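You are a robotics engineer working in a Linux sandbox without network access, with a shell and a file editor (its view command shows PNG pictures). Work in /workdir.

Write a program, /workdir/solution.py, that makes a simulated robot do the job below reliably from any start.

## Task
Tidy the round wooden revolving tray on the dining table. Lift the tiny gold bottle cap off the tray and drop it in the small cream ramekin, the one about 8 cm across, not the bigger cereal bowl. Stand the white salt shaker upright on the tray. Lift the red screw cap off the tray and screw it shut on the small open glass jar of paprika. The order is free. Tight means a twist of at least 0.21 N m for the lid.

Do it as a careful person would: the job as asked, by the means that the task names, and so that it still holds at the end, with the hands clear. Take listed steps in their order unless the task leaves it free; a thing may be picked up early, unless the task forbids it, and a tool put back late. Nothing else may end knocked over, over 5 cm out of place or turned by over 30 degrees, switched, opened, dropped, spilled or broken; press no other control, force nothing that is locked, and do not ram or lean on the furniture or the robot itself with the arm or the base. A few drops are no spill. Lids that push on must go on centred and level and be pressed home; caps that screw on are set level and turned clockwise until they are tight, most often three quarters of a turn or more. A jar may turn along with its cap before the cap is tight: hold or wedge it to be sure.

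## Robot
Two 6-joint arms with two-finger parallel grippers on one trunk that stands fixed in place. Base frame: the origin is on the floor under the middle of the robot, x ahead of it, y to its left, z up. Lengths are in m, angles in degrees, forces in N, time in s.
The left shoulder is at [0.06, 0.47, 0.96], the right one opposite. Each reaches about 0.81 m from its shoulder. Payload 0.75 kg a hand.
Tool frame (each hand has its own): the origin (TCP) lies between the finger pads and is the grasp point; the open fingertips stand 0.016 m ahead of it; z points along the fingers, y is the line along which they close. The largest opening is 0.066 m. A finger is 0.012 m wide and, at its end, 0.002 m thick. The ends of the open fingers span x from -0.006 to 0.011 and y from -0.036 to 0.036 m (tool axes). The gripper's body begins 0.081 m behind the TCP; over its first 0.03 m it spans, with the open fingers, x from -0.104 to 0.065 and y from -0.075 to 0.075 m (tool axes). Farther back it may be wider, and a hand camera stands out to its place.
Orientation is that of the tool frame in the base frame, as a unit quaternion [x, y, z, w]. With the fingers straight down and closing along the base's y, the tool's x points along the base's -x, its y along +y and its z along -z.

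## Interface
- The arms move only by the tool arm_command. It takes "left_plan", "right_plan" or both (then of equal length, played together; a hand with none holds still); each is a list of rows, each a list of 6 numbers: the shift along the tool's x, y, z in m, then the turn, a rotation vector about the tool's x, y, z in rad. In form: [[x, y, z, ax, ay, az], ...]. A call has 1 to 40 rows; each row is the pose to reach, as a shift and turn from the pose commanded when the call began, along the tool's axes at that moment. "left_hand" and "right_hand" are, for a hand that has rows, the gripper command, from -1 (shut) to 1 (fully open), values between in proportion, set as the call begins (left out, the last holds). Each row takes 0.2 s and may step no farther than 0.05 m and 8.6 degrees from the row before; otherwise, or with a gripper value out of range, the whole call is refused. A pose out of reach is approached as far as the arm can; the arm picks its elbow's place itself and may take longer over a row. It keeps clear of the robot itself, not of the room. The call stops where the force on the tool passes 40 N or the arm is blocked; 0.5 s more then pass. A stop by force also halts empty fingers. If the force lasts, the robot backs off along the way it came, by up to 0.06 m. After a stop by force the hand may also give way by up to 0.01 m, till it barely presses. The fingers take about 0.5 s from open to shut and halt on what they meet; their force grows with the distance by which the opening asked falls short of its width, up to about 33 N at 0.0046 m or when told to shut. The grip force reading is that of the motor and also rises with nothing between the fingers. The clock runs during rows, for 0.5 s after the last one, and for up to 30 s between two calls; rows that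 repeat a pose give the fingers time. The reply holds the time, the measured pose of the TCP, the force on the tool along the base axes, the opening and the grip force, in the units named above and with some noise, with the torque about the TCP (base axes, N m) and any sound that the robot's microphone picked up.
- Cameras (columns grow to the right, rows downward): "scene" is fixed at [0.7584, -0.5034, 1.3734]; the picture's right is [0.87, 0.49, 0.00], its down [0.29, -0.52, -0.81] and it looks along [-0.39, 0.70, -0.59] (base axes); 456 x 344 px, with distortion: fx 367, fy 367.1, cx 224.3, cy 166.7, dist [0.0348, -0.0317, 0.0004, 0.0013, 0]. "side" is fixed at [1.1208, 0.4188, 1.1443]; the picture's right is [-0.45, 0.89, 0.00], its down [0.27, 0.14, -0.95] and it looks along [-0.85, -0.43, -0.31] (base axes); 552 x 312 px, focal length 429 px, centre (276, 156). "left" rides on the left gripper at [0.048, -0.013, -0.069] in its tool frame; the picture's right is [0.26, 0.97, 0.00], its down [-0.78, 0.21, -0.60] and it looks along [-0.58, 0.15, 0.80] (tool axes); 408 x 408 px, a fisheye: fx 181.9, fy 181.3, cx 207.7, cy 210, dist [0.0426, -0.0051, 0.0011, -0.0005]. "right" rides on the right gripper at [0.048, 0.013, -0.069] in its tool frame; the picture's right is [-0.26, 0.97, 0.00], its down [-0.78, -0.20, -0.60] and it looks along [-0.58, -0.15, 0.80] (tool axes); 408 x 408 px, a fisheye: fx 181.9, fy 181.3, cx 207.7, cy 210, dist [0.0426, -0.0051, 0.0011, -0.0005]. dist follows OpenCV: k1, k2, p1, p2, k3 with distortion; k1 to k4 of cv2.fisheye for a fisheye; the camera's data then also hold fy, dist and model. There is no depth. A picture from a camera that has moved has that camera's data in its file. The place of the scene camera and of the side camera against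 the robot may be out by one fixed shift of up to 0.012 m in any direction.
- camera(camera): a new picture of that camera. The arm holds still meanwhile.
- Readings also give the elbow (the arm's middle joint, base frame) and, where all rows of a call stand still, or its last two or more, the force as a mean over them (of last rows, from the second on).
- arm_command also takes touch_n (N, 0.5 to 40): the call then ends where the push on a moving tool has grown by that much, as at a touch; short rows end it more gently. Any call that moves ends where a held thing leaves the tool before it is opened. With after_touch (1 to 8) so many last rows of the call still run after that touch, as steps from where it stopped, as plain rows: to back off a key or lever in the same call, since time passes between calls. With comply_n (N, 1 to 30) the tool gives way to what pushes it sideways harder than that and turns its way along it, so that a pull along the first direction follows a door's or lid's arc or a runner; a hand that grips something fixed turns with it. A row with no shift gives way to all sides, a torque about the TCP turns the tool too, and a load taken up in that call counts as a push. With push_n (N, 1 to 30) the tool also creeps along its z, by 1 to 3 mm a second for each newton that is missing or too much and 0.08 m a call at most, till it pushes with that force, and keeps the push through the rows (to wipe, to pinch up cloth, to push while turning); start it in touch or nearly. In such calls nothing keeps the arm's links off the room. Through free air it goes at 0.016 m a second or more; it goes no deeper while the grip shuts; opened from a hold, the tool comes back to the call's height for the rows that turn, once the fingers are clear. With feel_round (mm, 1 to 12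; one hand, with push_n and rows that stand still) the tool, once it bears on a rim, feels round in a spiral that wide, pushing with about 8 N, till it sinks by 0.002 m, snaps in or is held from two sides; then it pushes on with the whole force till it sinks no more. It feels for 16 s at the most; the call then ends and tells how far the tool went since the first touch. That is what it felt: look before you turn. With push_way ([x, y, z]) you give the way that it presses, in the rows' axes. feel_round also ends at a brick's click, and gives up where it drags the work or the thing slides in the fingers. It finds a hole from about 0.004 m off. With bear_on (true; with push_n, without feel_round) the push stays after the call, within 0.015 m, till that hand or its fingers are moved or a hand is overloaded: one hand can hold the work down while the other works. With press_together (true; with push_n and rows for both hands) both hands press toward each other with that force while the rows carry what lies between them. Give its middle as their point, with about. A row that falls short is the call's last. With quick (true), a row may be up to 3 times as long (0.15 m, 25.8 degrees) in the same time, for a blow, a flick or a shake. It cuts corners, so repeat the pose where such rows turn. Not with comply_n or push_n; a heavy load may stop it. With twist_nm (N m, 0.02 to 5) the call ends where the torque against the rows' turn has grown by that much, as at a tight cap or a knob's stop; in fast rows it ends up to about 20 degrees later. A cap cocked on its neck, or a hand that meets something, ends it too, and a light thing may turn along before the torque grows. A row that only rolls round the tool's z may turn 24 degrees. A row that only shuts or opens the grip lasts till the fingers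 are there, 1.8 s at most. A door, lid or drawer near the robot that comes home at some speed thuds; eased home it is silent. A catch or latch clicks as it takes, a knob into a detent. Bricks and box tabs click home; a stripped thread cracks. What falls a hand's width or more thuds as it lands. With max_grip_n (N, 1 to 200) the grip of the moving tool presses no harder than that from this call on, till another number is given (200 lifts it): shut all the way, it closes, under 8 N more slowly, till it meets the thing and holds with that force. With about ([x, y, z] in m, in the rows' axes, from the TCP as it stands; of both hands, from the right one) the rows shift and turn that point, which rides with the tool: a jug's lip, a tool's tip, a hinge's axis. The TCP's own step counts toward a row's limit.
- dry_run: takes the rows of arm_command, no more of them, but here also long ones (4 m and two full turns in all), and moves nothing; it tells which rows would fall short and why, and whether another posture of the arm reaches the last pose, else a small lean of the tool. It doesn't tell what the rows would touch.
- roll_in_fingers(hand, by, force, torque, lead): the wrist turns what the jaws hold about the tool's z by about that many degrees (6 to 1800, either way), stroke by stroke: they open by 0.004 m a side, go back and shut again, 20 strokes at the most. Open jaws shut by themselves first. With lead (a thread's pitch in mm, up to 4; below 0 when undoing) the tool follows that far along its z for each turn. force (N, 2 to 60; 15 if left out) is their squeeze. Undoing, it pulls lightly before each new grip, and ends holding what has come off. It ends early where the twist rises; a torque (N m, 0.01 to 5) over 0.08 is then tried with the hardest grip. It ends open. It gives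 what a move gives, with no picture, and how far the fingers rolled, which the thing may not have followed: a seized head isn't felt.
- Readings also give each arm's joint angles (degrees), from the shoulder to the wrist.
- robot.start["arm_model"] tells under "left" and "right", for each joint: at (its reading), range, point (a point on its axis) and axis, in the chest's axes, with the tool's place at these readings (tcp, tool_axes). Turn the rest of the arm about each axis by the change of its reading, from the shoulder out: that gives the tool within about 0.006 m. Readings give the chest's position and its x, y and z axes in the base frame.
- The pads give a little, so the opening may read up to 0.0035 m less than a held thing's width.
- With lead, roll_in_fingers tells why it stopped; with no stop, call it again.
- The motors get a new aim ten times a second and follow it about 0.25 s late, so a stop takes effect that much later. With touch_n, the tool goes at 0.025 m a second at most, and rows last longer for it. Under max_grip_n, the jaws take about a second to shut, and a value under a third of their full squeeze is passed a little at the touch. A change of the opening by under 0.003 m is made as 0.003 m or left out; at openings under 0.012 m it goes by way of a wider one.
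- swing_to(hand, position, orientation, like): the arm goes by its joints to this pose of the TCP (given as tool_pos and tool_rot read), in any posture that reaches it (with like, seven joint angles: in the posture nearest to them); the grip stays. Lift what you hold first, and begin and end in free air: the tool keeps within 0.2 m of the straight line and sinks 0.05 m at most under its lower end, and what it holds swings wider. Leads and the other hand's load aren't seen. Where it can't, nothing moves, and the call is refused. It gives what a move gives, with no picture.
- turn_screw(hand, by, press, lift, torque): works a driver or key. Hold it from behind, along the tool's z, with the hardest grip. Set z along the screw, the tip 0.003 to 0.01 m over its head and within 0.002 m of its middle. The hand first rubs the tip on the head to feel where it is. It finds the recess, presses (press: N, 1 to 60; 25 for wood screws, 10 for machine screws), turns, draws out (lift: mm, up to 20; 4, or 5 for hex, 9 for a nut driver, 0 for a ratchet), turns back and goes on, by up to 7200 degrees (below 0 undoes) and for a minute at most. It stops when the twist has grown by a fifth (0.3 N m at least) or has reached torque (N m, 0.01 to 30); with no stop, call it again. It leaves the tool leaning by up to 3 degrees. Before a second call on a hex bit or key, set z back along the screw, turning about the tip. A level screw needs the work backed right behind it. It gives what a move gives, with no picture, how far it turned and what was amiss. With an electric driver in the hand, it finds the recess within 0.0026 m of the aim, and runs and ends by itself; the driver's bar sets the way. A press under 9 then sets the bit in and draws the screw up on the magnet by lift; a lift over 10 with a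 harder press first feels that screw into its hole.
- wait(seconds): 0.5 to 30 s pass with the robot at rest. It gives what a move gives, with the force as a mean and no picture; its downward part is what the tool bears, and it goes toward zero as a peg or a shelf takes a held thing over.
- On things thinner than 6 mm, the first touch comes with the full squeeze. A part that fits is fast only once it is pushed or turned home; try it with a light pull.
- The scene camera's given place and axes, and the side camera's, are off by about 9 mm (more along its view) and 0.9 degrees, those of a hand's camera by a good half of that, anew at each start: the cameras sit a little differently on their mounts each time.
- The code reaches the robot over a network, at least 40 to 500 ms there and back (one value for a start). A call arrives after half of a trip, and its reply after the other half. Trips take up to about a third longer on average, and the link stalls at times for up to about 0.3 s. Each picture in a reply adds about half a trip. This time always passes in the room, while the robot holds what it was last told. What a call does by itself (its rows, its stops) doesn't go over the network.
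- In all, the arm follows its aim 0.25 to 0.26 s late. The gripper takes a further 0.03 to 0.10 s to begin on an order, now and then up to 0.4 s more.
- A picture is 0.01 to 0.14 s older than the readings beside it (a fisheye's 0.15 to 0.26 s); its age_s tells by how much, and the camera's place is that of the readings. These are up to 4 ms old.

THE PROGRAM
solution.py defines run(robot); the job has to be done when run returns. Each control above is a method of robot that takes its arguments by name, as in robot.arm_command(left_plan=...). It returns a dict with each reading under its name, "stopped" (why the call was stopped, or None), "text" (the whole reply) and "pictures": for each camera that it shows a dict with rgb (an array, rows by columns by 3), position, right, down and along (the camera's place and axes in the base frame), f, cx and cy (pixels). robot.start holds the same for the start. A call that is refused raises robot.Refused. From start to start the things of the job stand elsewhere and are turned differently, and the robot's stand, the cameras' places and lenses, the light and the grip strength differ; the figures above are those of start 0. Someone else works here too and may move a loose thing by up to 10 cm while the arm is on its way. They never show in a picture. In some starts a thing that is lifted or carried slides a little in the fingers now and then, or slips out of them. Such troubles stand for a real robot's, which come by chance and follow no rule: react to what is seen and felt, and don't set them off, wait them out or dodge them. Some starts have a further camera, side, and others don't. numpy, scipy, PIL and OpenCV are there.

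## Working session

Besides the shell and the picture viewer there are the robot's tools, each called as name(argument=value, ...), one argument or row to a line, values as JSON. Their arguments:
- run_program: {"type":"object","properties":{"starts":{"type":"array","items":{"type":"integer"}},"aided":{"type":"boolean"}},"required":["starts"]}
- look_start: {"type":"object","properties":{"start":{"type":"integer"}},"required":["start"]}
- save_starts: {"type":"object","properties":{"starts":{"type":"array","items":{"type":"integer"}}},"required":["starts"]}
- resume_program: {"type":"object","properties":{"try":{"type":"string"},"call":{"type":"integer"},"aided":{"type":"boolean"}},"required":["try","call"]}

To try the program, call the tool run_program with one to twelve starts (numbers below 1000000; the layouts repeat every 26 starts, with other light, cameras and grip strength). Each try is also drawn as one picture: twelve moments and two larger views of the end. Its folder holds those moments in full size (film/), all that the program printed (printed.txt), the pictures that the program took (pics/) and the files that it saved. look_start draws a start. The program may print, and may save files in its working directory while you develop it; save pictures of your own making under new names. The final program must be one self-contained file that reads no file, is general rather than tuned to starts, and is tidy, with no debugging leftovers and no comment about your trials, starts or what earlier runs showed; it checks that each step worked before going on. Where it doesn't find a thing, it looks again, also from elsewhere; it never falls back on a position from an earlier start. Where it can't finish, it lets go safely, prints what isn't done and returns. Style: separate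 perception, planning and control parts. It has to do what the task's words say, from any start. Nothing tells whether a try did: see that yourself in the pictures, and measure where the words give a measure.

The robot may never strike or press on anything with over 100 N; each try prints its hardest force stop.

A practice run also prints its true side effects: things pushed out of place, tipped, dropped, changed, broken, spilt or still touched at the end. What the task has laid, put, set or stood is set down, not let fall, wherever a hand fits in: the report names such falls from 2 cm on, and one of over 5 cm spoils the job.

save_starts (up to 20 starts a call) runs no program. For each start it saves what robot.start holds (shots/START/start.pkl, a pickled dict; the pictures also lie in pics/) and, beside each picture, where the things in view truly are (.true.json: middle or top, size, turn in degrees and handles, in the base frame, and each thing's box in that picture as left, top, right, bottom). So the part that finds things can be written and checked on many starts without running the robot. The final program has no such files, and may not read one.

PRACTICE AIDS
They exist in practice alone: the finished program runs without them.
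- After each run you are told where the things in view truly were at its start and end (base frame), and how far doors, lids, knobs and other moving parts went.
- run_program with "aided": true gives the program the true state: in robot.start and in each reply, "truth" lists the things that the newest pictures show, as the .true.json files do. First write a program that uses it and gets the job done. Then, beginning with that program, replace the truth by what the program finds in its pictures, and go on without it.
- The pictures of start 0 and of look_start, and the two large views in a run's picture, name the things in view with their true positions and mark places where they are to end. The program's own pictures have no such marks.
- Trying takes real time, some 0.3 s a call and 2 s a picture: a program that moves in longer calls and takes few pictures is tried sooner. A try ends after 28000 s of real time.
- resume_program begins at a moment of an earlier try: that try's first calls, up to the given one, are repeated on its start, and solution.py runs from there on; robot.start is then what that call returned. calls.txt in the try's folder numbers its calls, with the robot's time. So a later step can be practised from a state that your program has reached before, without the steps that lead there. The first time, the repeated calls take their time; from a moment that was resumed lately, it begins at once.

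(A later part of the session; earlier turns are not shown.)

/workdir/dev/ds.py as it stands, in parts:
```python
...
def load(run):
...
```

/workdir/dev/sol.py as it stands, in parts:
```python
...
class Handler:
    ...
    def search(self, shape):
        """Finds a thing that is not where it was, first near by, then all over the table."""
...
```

```bash
cd /workdir; cat > /tmp/t6.py <<'E'
import glob,re,pickle,numpy as np
for d in sorted(glob.glob('runs/03[34]_*')+glob.glob('runs/04*')):
    try: tr=open(d+'/trace.txt').read()
    except: continue
    L=pickle.load(open(d+'/log.pkl','rb'))['log']
    def capz(k):
        for x in L[k][2].get('truth') or []:
            if x['name']=='bottle cap': return x['centre'][2]*1000-750
        return np.nan
    for m in re.finditer(r'> pick\(bottle cap\)',tr):
        seg=tr[m.end():]; e=re.search(r'= pick|TROUBLE',seg)
        if e.group(0)!='= pick': continue
        g=re.findall(r'\[(\d+) [\d.]+s\] arm2 \{[^}]*-1.0\} [lr] p\[([^\]]+)\] t(-?\d+).* g([\d.]+)',seg[:e.start()])[-1]
        aft=seg[e.end():]; stop=re.search(r"TROUBLE|_hand'",aft); S=re.findall(r'\[(\d+) [\d.]+s\] arm\d+ +[lr] p\[([^\]]+)\] t(-?\d+).* g([\d.]+)',aft[:stop.start()])
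        print(d[5:8],d[-3:],'SLIP' if stop.group(0)=='TROUBLE' else '    ','t'+g[2],'gap',g[3],'off %.1f'%(float(g[1].split()[2])-capz(int(g[0]))),'|',' '.join('%.1f/%s'%(float(p.split()[2])-capz(int(k)),gg) for k,p,t,gg in S[:3]),'F',L[int(g[0])][2].get('left_grasp_force'),L[int(g[0])][2].get('right_grasp_force'))
E
python3 /tmp/t6.py
```

```text
033 118      t15 gap 27.2 off 15.0 | 15.0/27.2 15.6/27.2 18.0/27.2 F 33.0 0.1
033 133      t-0 gap 25.9 off 14.4 | 14.9/25.9 16.3/25.9 16.2/25.9 F 0.1 28.1
033 135      t33 gap 25.5 off 14.9 | 15.9/25.5 17.0/25.5 18.7/25.5 F 23.1 0.0
033 137      t6 gap 25.7 off 14.9 | 15.4/25.7 15.3/25.7 16.5/25.7 F 33.2 0.1
033 138      t12 gap 25.6 off 14.4 | 15.2/25.6 17.3/25.6 17.7/25.6 F 33.0 0.0
033 139      t2 gap 27.4 off 13.5 | 13.6/27.4 14.2/27.4 13.5/27.4 F 33.3 0.1
033 141      t-0 gap 27.5 off 13.1 | 13.8/27.5 14.9/27.5 14.8/27.5 F 25.9 0.1
033 148      t24 gap 25.7 off 14.9 | 14.8/25.7 16.5/25.7 18.4/25.7 F 33.0 0.0
033 149      t-0 gap 27.3 off 13.9 | 14.9/27.3 13.9/27.3 9.9/27.3 F 0.1 32.7
033 150      t24 gap 25.6 off 14.1 | 14.2/25.6 15.9/25.6 18.2/25.6 F 31.6 0.0
033 154      t12 gap 26.4 off 14.0 | 14.4/26.4 15.9/26.4 17.5/26.4 F 33.0 0.0
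033 155      t0 gap 25.7 off 12.8 | 13.2/25.7 14.3/25.7 16.0/25.7 F 28.0 0.0
034 156      t35 gap 25.6 off 15.0 | 15.4/25.6 16.1/25.6 15.8/25.6 F 30.5 0.1
034 157      t-0 gap 27.0 off 13.7 | 13.6/27.0 13.2/27.0 13.3/27.0 F 0.0 19.7
034 157      t21 gap 25.9 off 15.5 | 15.8/25.9 14.4/25.9 14.8/25.9 F 20.2 0.1
034 158      t-0 gap 26.5 off 13.1 | 12.9/26.5 13.6/26.5 14.4/26.5 F 32.5 0.2
034 160      t12 gap 25.8 off 14.0 | 15.1/25.8 14.9/25.8 15.9/25.8 F 33.3 0.1
034 162      t-0 gap 27.7 off 14.2 | 13.6/27.7 13.5/27.7 11.3/27.7 F 0.0 24.3
034 166      t-0 gap 25.9 off 13.7 | 13.7/25.9 15.2/25.9 16.0/25.7 F 33.1 0.0
034 168      t27 gap 25.5 off 14.9 | 14.7/25.5 15.5/25.5 17.3/25.5 F 33.1 0.0
034 169      t0 gap 27.6 off 14.3 | 14.9/27.6 14.4/27.6 13.4/27.6 F 0.1 33.5
034 170      t30 gap 25.6 off 14.4 | 14.0/25.6 15.8/25.6 20.4/25.6 F 24.3 0.1
034 171      t-0 gap 27.4 off 14.6 | 15.3/27.4 14.3/27.4 14.5/27.4 F 32.9 0.0
034 172      t-0 gap 25.5 off 14.3 | 15.0/25.5 15.0/25.5 13.7/25.5 F 0.0 32.0
034 173      t27 gap 25.7 off 14.7 | 14.5/25.7 15.7/25.7 18.7/25.7 F 33.8 0.0
040 166      t0 gap 25.7 off 13.3 | 13.0/25.7 19.1/25.7 19.1/25.7 F 32.6 0.0
040 192      t-0 gap 25.9 off 13.7 | 13.8/25.9 14.9/25.9 15.4/25.8 F 22.3 0.0
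040 194      t27 gap 27.4 off 14.4 | 13.7/27.4 15.1/27.4 16.1/27.4 F 26.5 0.0
040 195      t-0 gap 27.6 off 13.7 | 14.0/27.6 13.7/27.6 14.2/27.6 F 0.0 32.9
040 196      t15 gap 25.6 off 14.6 | 15.5/25.6 15.8/25.6 17.1/25.6 F 27.1 0.1
040 197 SLIP t-0 gap 27.5 off 13.4 | 13.5/27.5 13.4/27.5 13.5/27.5 F 31.3 0.0
040 197      t-0 gap 25.6 off 14.5 | 14.6/25.6 14.7/25.6 14.4/25.6 F 31.0 0.1
040 198      t-0 gap 25.7 off 14.1 | 14.3/25.7 14.0/25.7 14.3/25.7 F 0.0 32.9
040 199      t27 gap 25.7 off 14.0 | 13.3/25.7 15.4/25.7 19.5/25.7 F 32.8 0.2
040 200      t21 gap 25.8 off 14.6 | 14.9/25.8 16.1/25.8 18.3/25.8 F 22.9 0.0
040 201      t0 gap 27.2 off 13.8 | 14.0/27.2 10.9/27.2 9.9/27.2 F 0.0 32.3
040 202      t6 gap 25.5 off 14.9 | 14.8/25.5 15.0/25.5 15.4/25.5 F 33.5 0.1
040 203      t-0 gap 26.5 off 14.0 | 15.0/26.5 14.6/26.5 14.2/26.5 F 21.0 0.1
041 204 SLIP t15 gap 25.7 off 15.6 | 15.0/25.7 42.7/0.0 F 26.8 0.0
041 204      t9 gap 25.9 off 14.0 | 13.5/25.9 13.0/25.9 12.6/25.7 F 26.9 0.1
041 205      t0 gap 25.5 off 13.1 | 13.2/25.5 14.2/25.5 14.1/25.5 F 30.8 0.0
041 206      t-0 gap 25.5 off 14.8 | 15.0/25.5 15.2/25.5 15.9/25.5 F 33.2 0.0
041 207      t12 gap 26.2 off 14.1 | 14.4/26.2 16.6/26.2 18.4/26.2 F 27.4 0.1
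041 208 SLIP t36 gap 25.5 off 14.0 | 14.1/25.5 15.8/25.5 79.5/0.0 F 33.5 0.1
041 208      t0 gap 27.4 off 13.9 | 13.6/27.4 13.7/27.4 13.5/27.4 F 32.8 0.1
041 209      t0 gap 27.3 off 13.8 | 13.7/27.3 13.3/25.5 13.9/25.5 F 0.1 33.2
041 209      t-0 gap 25.5 off 13.4 | 13.7/25.5 13.3/25.5 10.5/25.5 F 32.6 0.1
041 210      t-0 gap 26.1 off 14.2 | 15.2/26.1 15.2/26.1 15.3/26.1 F 32.9 0.1
041 211 SLIP t0 gap 25.7 off 13.8 | 17.0/25.7 17.4/25.7 61.5/0.0 F 0.1 30.0
041 212      t13 gap 25.9 off 14.4 | 15.2/25.9 14.5/25.9 15.4/25.9 F 22.3 0.0
041 213      t33 gap 25.5 off 14.8 | 14.5/25.5 17.9/25.5 18.9/25.5 F 33.0 0.1
041 214      t0 gap 27.5 off 13.1 | 13.0/27.5 11.8/27.5 11.0/27.5 F 0.0 33.2
041 215 SLIP t6 gap 25.6 off 13.9 | 14.1/25.6 14.3/25.6 82.4/0.0 F 33.2 0.1
```

```bash
cd /workdir/dev; wc -l src/*.py; cat src/a_head.py src/b_geom.py src/c_cam.py
```

```text
    28 src/a_head.py
   128 src/b_geom.py
   184 src/c_cam.py
   249 src/d_find.py
   585 src/e_plan.py
   287 src/f_ctrl.py
   636 src/g_job.py
  2097 total
"""Tidy the revolving tray: bottle cap into the ramekin, red cap onto the jar, salt shaker onto the tray.

Lengths are in metres and angles in radians. Poses are 4 x 4 matrices in the table frame: the
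robot's base frame, raised so that the table top is z = 0.
"""
import contextlib
import functools
import itertools
from collections import Counter
from typing import Callable, NamedTuple

import cv2
import numpy as np
from scipy.spatial.transform import Rotation

SIDES = ("left", "right")
UP = np.array([0.0, 0.0, 1.0])
DEG = np.pi / 180


class Trouble(Exception):
    """A step could not be done."""


class ForceStop(Trouble):
    """The robot stopped a move because of the force that it read."""


# ======================================================================================
# Geometry
# ======================================================================================

def unit(v):
    return v / np.maximum(np.linalg.norm(v, axis=-1, keepdims=True), 1e-12)


def wrap(angle):
    return (angle + np.pi) % (2 * np.pi) - np.pi


def turn(rotvec):
    return cv2.Rodrigues(np.asarray(rotvec, float))[0]


def rotvec_of(matrix):
    return Rotation.from_matrix(matrix).as_rotvec()


def make_pose(position, rotation=np.eye(3)):
    pose = np.eye(4)
    pose[:3, :3], pose[:3, 3] = rotation, position
    return pose


def inverse(pose):
    return make_pose(-pose[:3, :3].T @ pose[:3, 3], pose[:3, :3].T)


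def carry(pose, points):
    return np.asarray(points, float) @ pose[:3, :3].T + pose[:3, 3]


def raised(pose, height):
    return make_pose(height * UP) @ pose


def apart(first, second):
    """The distance between points as seen from above."""
    return np.linalg.norm(np.asarray(first)[..., :2] - np.asarray(second)[..., :2], axis=-1)


def heading(origin, point):
    """The direction from origin to point as seen from above."""
    return np.arctan2(point[1] - origin[1], point[0] - origin[0])


def spokes(angles):
    return np.stack([np.cos(angles), np.sin(angles), np.zeros_like(angles)], -1)


def circle(middle, radius):
    """Points on a level circle."""
    return middle + radius * spokes(np.linspace(0, 2 * np.pi, 12 + int(radius * 800), endpoint=False))


def swivel(pivot, rotvec):
    """The motion that turns by rotvec about the point pivot."""
    rotation = turn(rotvec)
    return make_pose(pivot - rotation @ pivot, rotation)


def between(start, end):
    """The shift and rotation vector, along the table frame's axes, from one pose to another."""
    return np.r_[end[:3, 3] - start[:3, 3], rotvec_of(end[:3, :3] @ start[:3, :3].T)]


def nudged(pose, step):
    return make_pose(pose[:3, 3] + step[:3], turn(step[3:]) @ pose[:3, :3])


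def from_axes(axes):
    """The rotation nearest to three rounded axes."""
    u, _, vt = np.linalg.svd(np.array(axes, float).T)
    return u @ vt


class Chain:
    """The kinematics of one arm, in the base frame."""

    def __init__(self, model, chest):
        real = [i for i, axis in enumerate(model["axis"]) if any(axis)]
        self.index = real
        self.rest = np.array(model["at"])[real] * DEG
        self.points = np.array(model["point"])[real] + chest
        self.axes = unit(np.array(model["axis"])[real])
        self.tool = make_pose(np.array(model["tcp"]) + chest, from_axes(model["tool_axes"]))
        self.shoulder = self.points[1]
        self.hand_length = np.linalg.norm(self.tool[:3, 3] - self.points[4])
        self.upper_arm, self.forearm = np.linalg.norm(np.diff(self.points[[1, 2, 4]], axis=0), axis=1)
        elbow = self.points[2] - self.shoulder
        slope = np.arctan2(elbow[2], elbow @ np.cross(self.axes[1], UP))
        self.least_slope = slope + self.rest[1] - model["range"][real[1]][1] * DEG    # of the upper arm

    def forward(self, angles):
        """The tool's pose, the joints' places and the joints' axes."""
        motion, points, axes = np.eye(4), [], []
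        for point, axis, angle in zip(self.points, self.axes, angles - self.rest):
            points.append(carry(motion, point))
            axes.append(motion[:3, :3] @ axis)
            motion = motion @ swivel(point, axis * angle)
        return motion @ self.tool, np.array(points), np.array(axes)

    def slopes(self, angles):
        """The tool's pose, and how it shifts and turns with each joint."""
        tool, points, axes = self.forward(angles)
        return tool, np.vstack([np.cross(axes, tool[:3, 3] - points).T, axes.T])

    def solve(self, pose, angles):
        """The joint angles near the given ones that bring the tool to pose."""
        for _ in range(40):
            tool, slopes = self.slopes(angles)
            error = between(tool, pose)
            if np.abs(error).max() < 1e-5:
                break
            step = np.linalg.solve(slopes.T @ slopes + 1e-5 * np.eye(6), slopes.T @ error)
            angles = angles + step / max(1.0, np.abs(step).max() / 0.3)
        return angles

    def blend(self, pose, angles):
        """The joint angles that best agree with a rounded reading of the pose and of the angles."""
        tool, slopes = self.slopes(angles)
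        weight = np.repeat([1 / 0.0001, 1 / (0.07 * DEG)], 3) ** 2
        normal = slopes.T @ (slopes * weight[:, None]) + np.eye(6) / (0.035 * DEG) ** 2
        return angles + np.linalg.solve(normal, slopes.T @ (weight * between(tool, pose)))


# ======================================================================================
# Perception: cameras and calibration
# ======================================================================================

class View:
    """A picture with its camera's lens and place."""

    FINGER_TIP = np.array([(x, y, 0.018) for x in (-0.004, 0.005) for y in (-0.002, 0.005)])
    FINGER_ROOT = np.array([(x, y, -0.055) for x in (-0.026, 0.025) for y in (-0.001, 0.04)])

    def __init__(self, picture):
        self.rgb = np.ascontiguousarray(picture["rgb"])
        self.pose = make_pose(picture["position"], from_axes([picture[k] for k in ("right", "down", "along")]))
        self.focal = np.array([picture["f"], picture.get("fy", picture["f"])], float)
        self.centre = np.array([picture["cx"], picture["cy"]], float)
        self.fisheye = picture.get("model") == "fisheye"
        self.dist = np.array(picture.get("dist", np.zeros(5)), float)
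        self.clear = np.ones(self.rgb.shape[:2], np.uint8)    # 1 where the hand hides nothing

    @property
    def eye(self):
        return self.pose[:3, 3]

    def _bend(self, angle):
        return 1 + sum(k * angle ** (2 * i + 2) for i, k in enumerate(self.dist))

    def project(self, points):
        local = (np.asarray(points, float) - self.eye) @ self.pose[:3, :3]
        if self.fisheye:
            radius = np.hypot(local[..., 0], local[..., 1]) + 1e-12
            angle = np.minimum(np.arctan2(radius, local[..., 2]), 1.6)
            flat = local[..., :2] * (angle * self._bend(angle) / radius)[..., None]
        else:
            k1, k2, p1, p2, k3 = self.dist
            x, y = np.moveaxis(np.clip(local[..., :2] / np.maximum(local[..., 2:], 1e-6), -1.2, 1.2), -1, 0)
            r2 = x * x + y * y
            gain = 1 + r2 * (k1 + r2 * (k2 + r2 * k3))
            flat = np.stack([x * gain + 2 * p1 * x * y + p2 * (r2 + 2 * x * x),
                             y * gain + p1 * (r2 + 2 * y * y) + 2 * p2 * x * y], -1)
        return flat * self.focal + self.centre

    def bearings(self, pixels):
        """Unit rays through the pixels of a hand camera, along the camera's own axes."""
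        flat = (np.asarray(pixels, float) - self.centre) / self.focal
        angle = bent = np.linalg.norm(flat, axis=-1, keepdims=True) + 1e-12
        for _ in range(8):
            angle = bent / self._bend(angle)
        return np.concatenate([flat * np.sin(angle) / bent, np.cos(angle)], -1)

    def hide_hand(self, tool, gap, loaded):
        """Blanks out a hand camera's dark border, its own hand and, if loaded, a small thing between the fingers."""
        rays = self.bearings(np.moveaxis(np.indices(self.clear.shape)[::-1], 0, -1))
        self.clear[(rays[..., 2] < 0.47) | (rays @ self.pose[:3, :3].T @ tool[:3, 2] < 0.25)] = 0
        share = np.linspace(0, 1, 30)[:, None, None]
        finger = (1 - share) * self.FINGER_TIP + share * self.FINGER_ROOT + (0, gap / 2, 0)
        pieces = [piece * (1, mirror, 1) for piece in np.hstack([finger[:-1], finger[1:]]) for mirror in (1, -1)]
        if loaded:
            pieces.append(np.vstack([circle(height * UP, gap / 2 + 0.003) for height in (gap - 0.042, 0.018)]))
        for piece in pieces:
            corners = np.round(self.project(carry(tool, piece))).astype(np.int32)
            cv2.fillConvexPoly(self.clear, cv2.convexHull(corners), 0)

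    def sample(self, points):
        """The colours seen at a grid of points, and whether each is in clear view."""
        columns, rows = np.moveaxis(self.project(points).astype(np.float32), -1, 0)
        return (cv2.remap(self.rgb, columns, rows, cv2.INTER_LINEAR),
                cv2.remap(self.clear, columns, rows, cv2.INTER_NEAREST).astype(np.float32))


class Calibration:
    """What the readings get wrong: each joint's zero, each hand camera's mount, the table's height.

    Features matched between the hand cameras' pictures must be seen along rays that meet, and
    those on the table top must meet in one level plane.
    """

    SPREAD = np.r_[np.tile([2 * DEG] * 6 + [0.004] * 3 + [0.35 * DEG] * 3, 2), 0.01]
    USUAL_TABLE_HEIGHT = 0.75

    def __init__(self, chains):
        self.chains = chains
        self.values = np.zeros(len(self.SPREAD))
        self.length_errors = dict.fromkeys(SIDES, 0.0)              # how much longer each hand has proved by touch
        self.level_errors = {side: np.zeros(3) for side in SIDES}   # how far off each is reckoned when it is held level

    def _of(self, side):
        return self.values[12 * SIDES.index(side):][:12]

    def zeros(self, side):
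        return self._of(side)[:6]

    @property
    def table(self):
        """The table frame's origin in the base frame."""
        return (self.USUAL_TABLE_HEIGHT + self.values[-1]) * UP

    def felt(self, side, error):
        """Takes in that the fingertips, at a touch, were reckoned too high by error."""
        self.length_errors[side] = np.clip(self.length_errors[side] + error, -0.012, 0.012)

    def _shift(self, side, pose):
        return self.table + self.level_errors[side] * (1 - pose[2, 2] ** 2)

    def _hand_pose(self, side, angles):
        pose = self.chains[side].forward(angles + self.zeros(side))[0]
        return make_pose(-self._shift(side, pose)) @ pose

    def tool_pose(self, side, angles):
        return self._hand_pose(side, angles) @ make_pose(self.length_errors[side] * UP)

    def chain_pose(self, side, pose):
        """Where the arm's chain ends, in the base frame, when the tool truly stands at pose."""
        return make_pose(self._shift(side, pose)) @ pose @ make_pose(-self.length_errors[side] * UP)

    def camera_pose(self, side, angles, read_pose):
        mount = inverse(self.chains[side].forward(angles)[0]) @ read_pose
        return self._hand_pose(side, angles) @ nudged(mount, self._of(side)[6:])

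    def fit(self, shots):
        """Fits to shots, a list of (side, joint angles, view as read); gives the agreeing matches' count."""
        features = [self._features(view) for _, _, view in shots]
        for gate, scales in ((0.2, (0.06, 0.04, 0.02, 0.01, 0.006, 0.004, 0.003)), (0.02, (0.003,) + (0.002,) * 5)):
            matches = self._match(features, self._poses(shots), gate)
            for scale in scales:
                self._improve(shots, matches, scale, with_table=gate < 0.1)
        return int((np.abs(self._misfit(shots, matches)[0]) < 0.004).sum())

    def _poses(self, shots):
        return np.array([self.camera_pose(side, angles, view.pose) for side, angles, view in shots])

    @staticmethod
    def _features(view):
        lit = (cv2.medianBlur(view.rgb.max(2), 9) > 60).astype(np.uint8)
        sift = cv2.SIFT_create(1200, contrastThreshold=0.008, edgeThreshold=8, enable_precise_upscale=True)
        points, looks = sift.detectAndCompute(cv2.cvtColor(view.rgb, cv2.COLOR_RGB2GRAY),
                                              cv2.erode(lit, np.ones((7, 7), np.uint8)))
        if len(points) < 2:
            return np.zeros((0, 3)), np.zeros((0, 128))
        return view.bearings([p.pt for p in points]), np.sqrt(looks / looks.sum(1, keepdims=True))

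    @staticmethod
    def _match(features, poses, gate):
        found = [np.zeros((0, 8))]
        for i, j in itertools.combinations(range(len(poses)), 2):
            (rays_i, looks_i), (rays_j, looks_j) = features[i], features[j]
            if not (len(rays_i) and len(rays_j)):
                continue
            planes = unit(np.cross(rays_i @ poses[i, :3, :3].T, poses[j, :3, 3] - poses[i, :3, 3]))
            unlike = np.sqrt(np.maximum(0, 2 - 2 * looks_i @ looks_j.T))
            unlike[np.abs(planes @ poses[j, :3, :3] @ rays_j.T) > gate] = 9
            best, second = np.partition(unlike, 1, axis=1)[:, :2].T
            mate = unlike.argmin(1)
            keep = (best < 0.8 * second) & (best < 0.45) & (unlike.argmin(0)[mate] == np.arange(len(mate)))
            keep &= np.linalg.norm(rays_i - rays_j[mate], axis=1) > 0.02    # else it rides with the hand
            found.append(np.c_[np.tile([i, j], (keep.sum(), 1)), rays_i[keep], rays_j[mate[keep]]])
        return np.vstack(found)

    def _misfit(self, shots, matches):
        """For each match, as angles: by how much its rays miss each other, and miss on the table top."""
        poses = self._poses(shots)
        first, second = poses[matches[:, 0].astype(int)], poses[matches[:, 1].astype(int)]
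        u = np.einsum("nij,nj->ni", first[:, :3, :3], matches[:, 2:5])
        v = np.einsum("nij,nj->ni", second[:, :3, :3], matches[:, 5:8])
        base = second[:, :3, 3] - first[:, :3, 3]
        across_u, across_v = np.cross(base, u), np.cross(base, v)
        miss = (across_u * v).sum(1) / np.sqrt((across_u ** 2 + across_v ** 2).sum(1) + 1e-12)
        on_table = u * (first[:, 2, 3] / np.maximum(-u[:, 2], 1e-3))[:, None]
        along = (np.cross(unit(on_table - base), v) * unit(across_u)).sum(1) / 2
        return miss, np.where((u[:, 2] < -0.5) & (v[:, 2] < -0.5), along, 1.0)

    def _improve(self, shots, matches, scale, with_table):
        misfit = np.concatenate(self._misfit(shots, matches))
        weight = 1 / (1 + (misfit / scale) ** 2) ** 2
        weight[len(matches):] *= weight[:len(matches)] * with_table
        weight /= (3 * scale) ** 2
        slopes = np.zeros((len(misfit), len(self.values)))
        for k in range(len(self.values)):
            self.values[k] += 1e-6
            slopes[:, k] = (np.concatenate(self._misfit(shots, matches)) - misfit) / 1e-6
            self.values[k] -= 1e-6
        normal = slopes.T @ (slopes * weight[:, None]) + np.diag(self.SPREAD ** -2)
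        self.values -= np.linalg.solve(normal, slopes.T @ (weight * misfit) + self.values / self.SPREAD ** 2)
```

```bash
cd /workdir/dev; cat src/d_find.py
```

```text
# ======================================================================================
# Perception: finding the things
# ======================================================================================

REDNESS = np.array([1.0, -2.0, 1.0])


def ramp(value, nothing, full):
    return np.clip((value - nothing) / (full - nothing), 0, 1)


def hue_and_chroma(rgb):
    """Hue from 0 (red) to 1 (yellow), and chroma from 0 (grey) to 1, for warm colours."""
    red, green, blue = np.moveaxis(rgb.astype(np.float32), -1, 0)
    return (green - blue) / np.maximum(red - blue, 1), (red - blue) / np.maximum(red, 1)


def red(rgb):
    hue, chroma = hue_and_chroma(rgb)
    return ramp(hue, 0.36, 0.26) * ramp(chroma, 0.08, 0.18)


def crimson(rgb):
    """A strict red, which dark wood is not."""
    return ramp(rgb @ REDNESS / np.maximum(rgb[..., 0], 1), 0.25, 0.5)


def glossy_red(rgb):
    return np.maximum(red(rgb), 0.75 * ramp(rgb.min(-1), 190.0, 220.0))


def pale(rgb):
    return ramp(np.abs(hue_and_chroma(rgb)[1]), 0.48, 0.35) * ramp(rgb.max(-1), 80.0, 130.0)


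def glossy_gold(rgb):
    hue, chroma = hue_and_chroma(rgb)
    warm = np.maximum(ramp(hue, 0.25, 0.55), ramp(chroma, 0.2, 0.1)) * ramp(chroma, -0.2, -0.08)
    return warm * ramp(rgb.max(-1), 50.0, 80.0)


def wooden(rgb):
    hue, chroma = hue_and_chroma(rgb)
    return ramp(np.abs(hue - 0.5), 0.25, 0.15) * ramp(chroma, 0.25, 0.4)


class Shape(NamedTuple):
    """A round thing, and how it is known from above: by a circular edge and by a coloured patch."""

    name: str           # the same for all forms of one thing
    radius: float
    height: float
    edge: tuple         # height and radius
    patch: tuple        # height and radius
    tint: Callable
    convincing: float   # the least score that counts as seeing it in a single picture


TRAY = Shape("tray", 0.165, 0.040, (0.027, 0.155), (0.027, 0.14), wooden, 0.25)
CAP = Shape("bottle cap", 0.0145, 0.006, (0.005, 0.0138), (0.006, 0.010), glossy_gold, 0.45)
LID = Shape("red cap", 0.0195, 0.018, (0.017, 0.019), (0.018, 0.015), glossy_red, 0.45)
RAMEKIN = Shape("ramekin", 0.042, 0.041, (0.040, 0.041), (0.038, 0.034), pale, 0.42)
SHAKER = Shape("salt shaker", 0.021, 0.082, (0.069, 0.0155), (0.072, 0.011), pale, 0.5)
FALLEN_SHAKER = SHAKER._replace(radius=0.058, height=0.042, convincing=0.65)    # placed by its waist
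JAR = Shape("jar", 0.0215, 0.1005, (0.099, 0.0165), (0.050, 0.012), red, 0.24)
CAPPED_JAR = Shape("jar", 0.0215, 0.106, (0.105, 0.019), (0.106, 0.016), glossy_red, 0.45)
TRAY_FLOOR = 0.027
SHAKER_PROFILE = ((0.0, 0.008, 0.058, 0.069, 0.077), (0.018, 0.021, 0.0145, 0.016, 0.012))    # heights, radii
WAIST, FALLEN_WAIST, FALLEN_DIP = 0.058, 0.017, 5 * DEG    # its waist's height, upright and fallen; its head's dip


def from_afar(shape):
    """How a thing is known from a distance: the glass jar by the top of its paprika."""
    return JAR._replace(edge=(0.058, 0.018), patch=(0.058, 0.012), convincing=0.45) if shape is JAR else shape


def edge_directions(rgb):
    """The edges of a picture as complex numbers: the angle is twice the normal's, the size up to 1."""
    lab = cv2.GaussianBlur(cv2.cvtColor(rgb, cv2.COLOR_RGB2Lab) * np.float32([0.6, 1.5, 1.5]), (0, 0), 0.9)
    slope = (cv2.Sobel(lab, -1, 0, 1) + 1j * cv2.Sobel(lab, -1, 1, 0)) / 8
    return (slope ** 2).sum(-1) / ((np.abs(slope) ** 2).sum(-1) + 3.0 ** 2)


def level_grid(middle, half, step):
    """Points in the level plane through middle, up to half away along x and along y."""
    xs, ys = (c + step * np.arange(-round(h / step), round(h / step) + 1) for c, h in zip(middle, half))
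    return np.stack(np.meshgrid(xs, ys, middle[2], indexing="ij"), -1)[:, :, 0]


def score_places(shape, views, middle, half, step):
    """A grid of places for the thing's foot, and how well its edge and patch show at each, up to 1."""
    count = int(shape.edge[1] / step) + 4
    offsets = step * (np.arange(-count, count + 1)[:, None] + 1j * np.arange(-count, count + 1))
    ring = np.exp(-0.5 * ((np.abs(offsets) - shape.edge[1]) / (0.5 * step + 0.0002)) ** 2)
    ring, radial = ring / ring.sum(), np.exp(2j * np.angle(offsets))
    disc = (np.abs(offsets) <= shape.patch[1]) / (np.abs(offsets) <= shape.patch[1]).sum()
    grid = level_grid(middle, np.add(half, count * step), step)
    fit, tint, weights = np.zeros((3,) + grid.shape[:2])
    for view in views:
        rgb, clear = view.sample(grid + shape.edge[0] * UP)
        clear = cv2.erode(clear, np.ones((3, 3)))
        edges, edge_seen = edge_directions(rgb) * clear, cv2.filter2D(clear, -1, ring)
        rgb, clear = view.sample(grid + shape.patch[0] * UP)
        patch_seen = cv2.filter2D(clear, -1, disc)
        sight = view.eye - grid - shape.edge[0] * UP
        distance = np.linalg.norm(sight, axis=-1)
        steepness = ramp(sight[..., 2] / distance, np.minimum(2 * distance, 0.45), 0.8)
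        weight = ramp(edge_seen, 0.4, 0.9) * ramp(patch_seen, 0.2, 0.7) * steepness / distance ** 2
        fit += weight / np.maximum(edge_seen, 0.4) * (cv2.filter2D(edges.real, -1, ring * radial.real)
                                                      + cv2.filter2D(edges.imag, -1, ring * radial.imag))
        tint += weight / np.maximum(patch_seen, 0.2) * cv2.filter2D(shape.tint(rgb) * clear, -1, disc)
        weights += weight
    inner = (slice(count, -count),) * 2
    return grid[inner], (np.maximum(fit, 0) * tint ** 2 / (weights + 1.0) ** 3)[inner]


def shows(shape, view, place):
    """Whether the thing's colour shows where its patch should be, from any side."""
    rgb, clear = view.sample(np.array([circle(place + shape.patch[0] * UP, 0.6 * shape.patch[1])]))
    return (shape.tint(rgb) * clear).sum() >= 0.3 * clear.sum()


def shaker_outline(axis, sight):
    """Points on the salt shaker's outline along a line of sight, from its waist; the outward direction at each."""
    heights, fan = np.arange(0.006, 0.073, 0.006), np.arange(-50, 51, 25) * DEG
    aside = unit(np.cross(axis, sight))
    headward, footward = unit(np.cross(sight, aside)), np.cross(axis, aside) * np.sign(axis @ sight)
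    spine, flank = np.outer(heights - WAIST, axis), np.outer(np.interp(heights, *SHAKER_PROFILE), aside)
    head, foot = (np.outer(np.sin(fan), aside) + np.outer(np.cos(fan), way) for way in (headward, footward))
    return (np.vstack([spine + flank, spine - flank, 0.008 * axis + 0.016 * head, 0.018 * foot - WAIST * axis]),
            np.vstack([unit(flank), -unit(flank), head, [-headward] * len(foot)]))


def shaker_fit(view, waists, axis, margin=0.0012):
    """For each place of the salt shaker's waist: how sharply its outline shows, and how pale it is inside."""
    outline, outward = shaker_outline(axis, waists.mean(0) - view.eye)
    inner, seen = view.sample(waists[:, None] + outline - margin * outward)
    outer, clear = view.sample(waists[:, None] + outline + margin * outward)
    step, counts = np.linalg.norm(outer.astype(float) - inner, axis=-1), seen * clear
    weights = counts / np.maximum(counts.sum(1, keepdims=True), 0.7 * len(outline))
    return (weights * step / (step + 30)).sum(1), (weights * pale(inner)).sum(1)


def fallen_axis(towards):
    return np.cos(FALLEN_DIP) * spokes(towards) - np.sin(FALLEN_DIP) * UP


def fallen_shaker(view, places):
    """The score, the waist's place and the head's direction of the likeliest fallen salt shaker near places."""
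    def best(places, towards, margin):
        sharp, inside = shaker_fit(view, places + FALLEN_WAIST * UP, fallen_axis(towards), margin)
        scores = sharp * np.sqrt(inside)
        return scores.max(), places[scores.argmax()], towards

    rough = sorted((best(places, towards, 0.005) for towards in np.arange(0, 360, 15) * DEG), key=lambda fit: -fit[0])
    return max((best(level_grid(place, (0.008, 0.008), 0.001).reshape(-1, 3), towards + change, 0.0012)
                for _, place, towards in rough[:6] for change in np.arange(-9, 10, 3) * DEG), key=lambda fit: fit[0])


def pinpoint(shape, view, place):
    """The exact place of a flat cylinder, from its top edge and the near part of its foot."""
    around = spokes(np.arange(0, 360, 10) * DEG)
    near = around[around @ spokes(heading(place, view.eye)) > 0.3]
    outward = np.vstack([around, near])
    outline = shape.edge[1] * outward + np.outer(np.arange(len(outward)) < len(around), shape.height * UP)
    places = level_grid(place, (0.004, 0.004), 0.0004).reshape(-1, 3)
    inner, outer = (view.sample(places[:, None] + outline + way * outward)[0] for way in (-0.0007, 0.0007))
    return places[np.sqrt(np.linalg.norm(outer.astype(float) - inner, axis=-1)).sum(1).argmax()]


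def red_edge(view, points, outward, reach):
    """How far along outward from each point a red thing ends, and how sharply."""
    along = np.arange(-reach, reach, 0.0001)
    rgb = view.sample(points[:, None] + along[:, None] * outward[:, None])[0]
    fall = -np.gradient(cv2.GaussianBlur(rgb @ REDNESS, (0, 0), 3, sigmaY=0.1), axis=1)
    return along[fall.argmax(1)], np.maximum(fall.max(1), 1e-6)


def robust_fit(slopes, values, weights, prior=0.0):
    """Least squares that pays little heed to values which are off by over a few tenths of a millimetre."""
    solution = np.zeros(slopes.shape[1])
    for scale in (0.004, 0.002, 0.001, 0.0005, 0.0003):
        weighted = slopes.T * weights / (1 + ((values - slopes @ solution) / scale) ** 2)
        solution = np.linalg.solve(weighted @ slopes + np.diag(prior + np.full(len(solution), 1e-6)), weighted @ values)
    return solution, np.mean(np.abs(values - slopes @ solution) < 0.0005)


def jar_axis(view, place):
    """The jar's place, from the disc of paprika that shows through its mouth from straight above."""
    outward, middle, radius = spokes(np.arange(0, 360, 5) * DEG), place + 0.07 * UP, 0.0142
    for reach in (0.005, 0.002):
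        offsets, sharpness = red_edge(view, middle + radius * outward, outward, reach)
        change, agreement = robust_fit(np.c_[outward[:, :2], np.ones(len(outward))], offsets, sharpness)
        middle, radius = middle + (*change[:2], 0), radius + change[2]
    return middle - 0.07 * UP if agreement > 0.6 else None


def lid_from_above(view, lid):
    """The pose of the held red cap's foot, from its near lower edge and its far upper edge; lid is the expected one."""
    fan = spokes(heading((0, 0), carry(inverse(lid), view.eye)) + np.arange(-54, 55, 3) * DEG)
    points = np.vstack([LID.radius * fan, 0.017 * UP - 0.0188 * fan])
    for reach in (0.007, 0.0025, 0.0012):
        normals = unit(np.cross(np.cross(UP, points), points - carry(inverse(lid), view.eye)))
        normals *= np.sign((normals * (points - LID.height / 2 * UP)).sum(1, keepdims=True))
        offsets, sharpness = red_edge(view, carry(lid, points), normals @ lid[:3, :3].T, reach)
        shift, agreement = robust_fit(normals, offsets, sharpness / sharpness.mean(), prior=np.array([0, 0, 0.15]))
        lid = lid @ make_pose(shift)
    return lid if agreement > 0.6 else None


def lid_from_beside(view, foot):
    """How far from the expected foot the red cap on the jar shows from the side, if it shows."""
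    near, heights = heading(foot, view.eye), np.arange(0.0013, 0.017, 0.0019)
    fan, aside = LID.radius * spokes(near + np.arange(-63, 64, 9) * DEG), spokes(near + np.pi / 2)
    inside = np.vstack([fan + height * UP for height in heights])
    around = np.vstack([fan + height * UP for height in (-0.0027, -0.0007, 0.0185, 0.0205)]
                       + [np.outer(heights, UP) + reach * aside for reach in (-0.022, -0.02, 0.02, 0.022)])
    shift = np.zeros(3)
    for step, count in ((0.0025, 12), (0.0005, 7)):
        shifts = shift + step * np.array(list(itertools.product(range(-count, count + 1), repeat=3)))
        within, without = (crimson(view.sample(foot + shifts[:, None] + points)[0]) for points in (inside, around))
        scores = within.mean(1) - without.mean(1) - 60 * (shifts ** 2).sum(1)
        shift = shifts[scores.argmax()]
    return shift if scores.max() > 0.35 else None


def table_margin(views, grid, tray):
    """How many cells within the table top each point of a level grid lies; the top has the tray's colour."""
    chromas = []
    for view in views:
        rgb, clear = view.sample(grid)
        counts = (clear > 0) & (unit(view.eye - grid)[..., 2] > 0.6) & (rgb.max(-1) > 70)
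        chromas.append(np.ma.masked_array(hue_and_chroma(rgb)[1], ~counts))
    chroma = np.ma.median(np.ma.array(chromas), axis=0).filled(0)
    top = (chroma > 0.8 * np.median(chroma[apart(grid, tray) < TRAY.radius])).astype(np.uint8)
    top = cv2.morphologyEx(top, cv2.MORPH_CLOSE, np.ones((5, 5)))
    cv2.drawContours(top, cv2.findContours(top, cv2.RETR_EXTERNAL, cv2.CHAIN_APPROX_SIMPLE)[0], -1, 1, cv2.FILLED)
    return cv2.distanceTransform(top, cv2.DIST_L2, 5)


def cap_shows_in(view, ramekin):
    """Whether the bottle cap shows in the ramekin: by its gold or, where glare makes it white, by its outline."""
    grid = level_grid(ramekin + RAMEKIN.height * UP, (0.04, 0.04), 0.0007)
    rgb, clear = view.sample(grid)
    chroma = hue_and_chroma(rgb)[1][(apart(grid, ramekin) < 0.033) & (clear > 0)]
    gold = len(chroma) and np.mean(chroma > np.median(chroma) + 0.2) > 0.02
    return bool(gold or score_places(CAP, [view], ramekin + 0.006 * UP, (0.018, 0.018), 0.001)[1].max() > 0.5)
```

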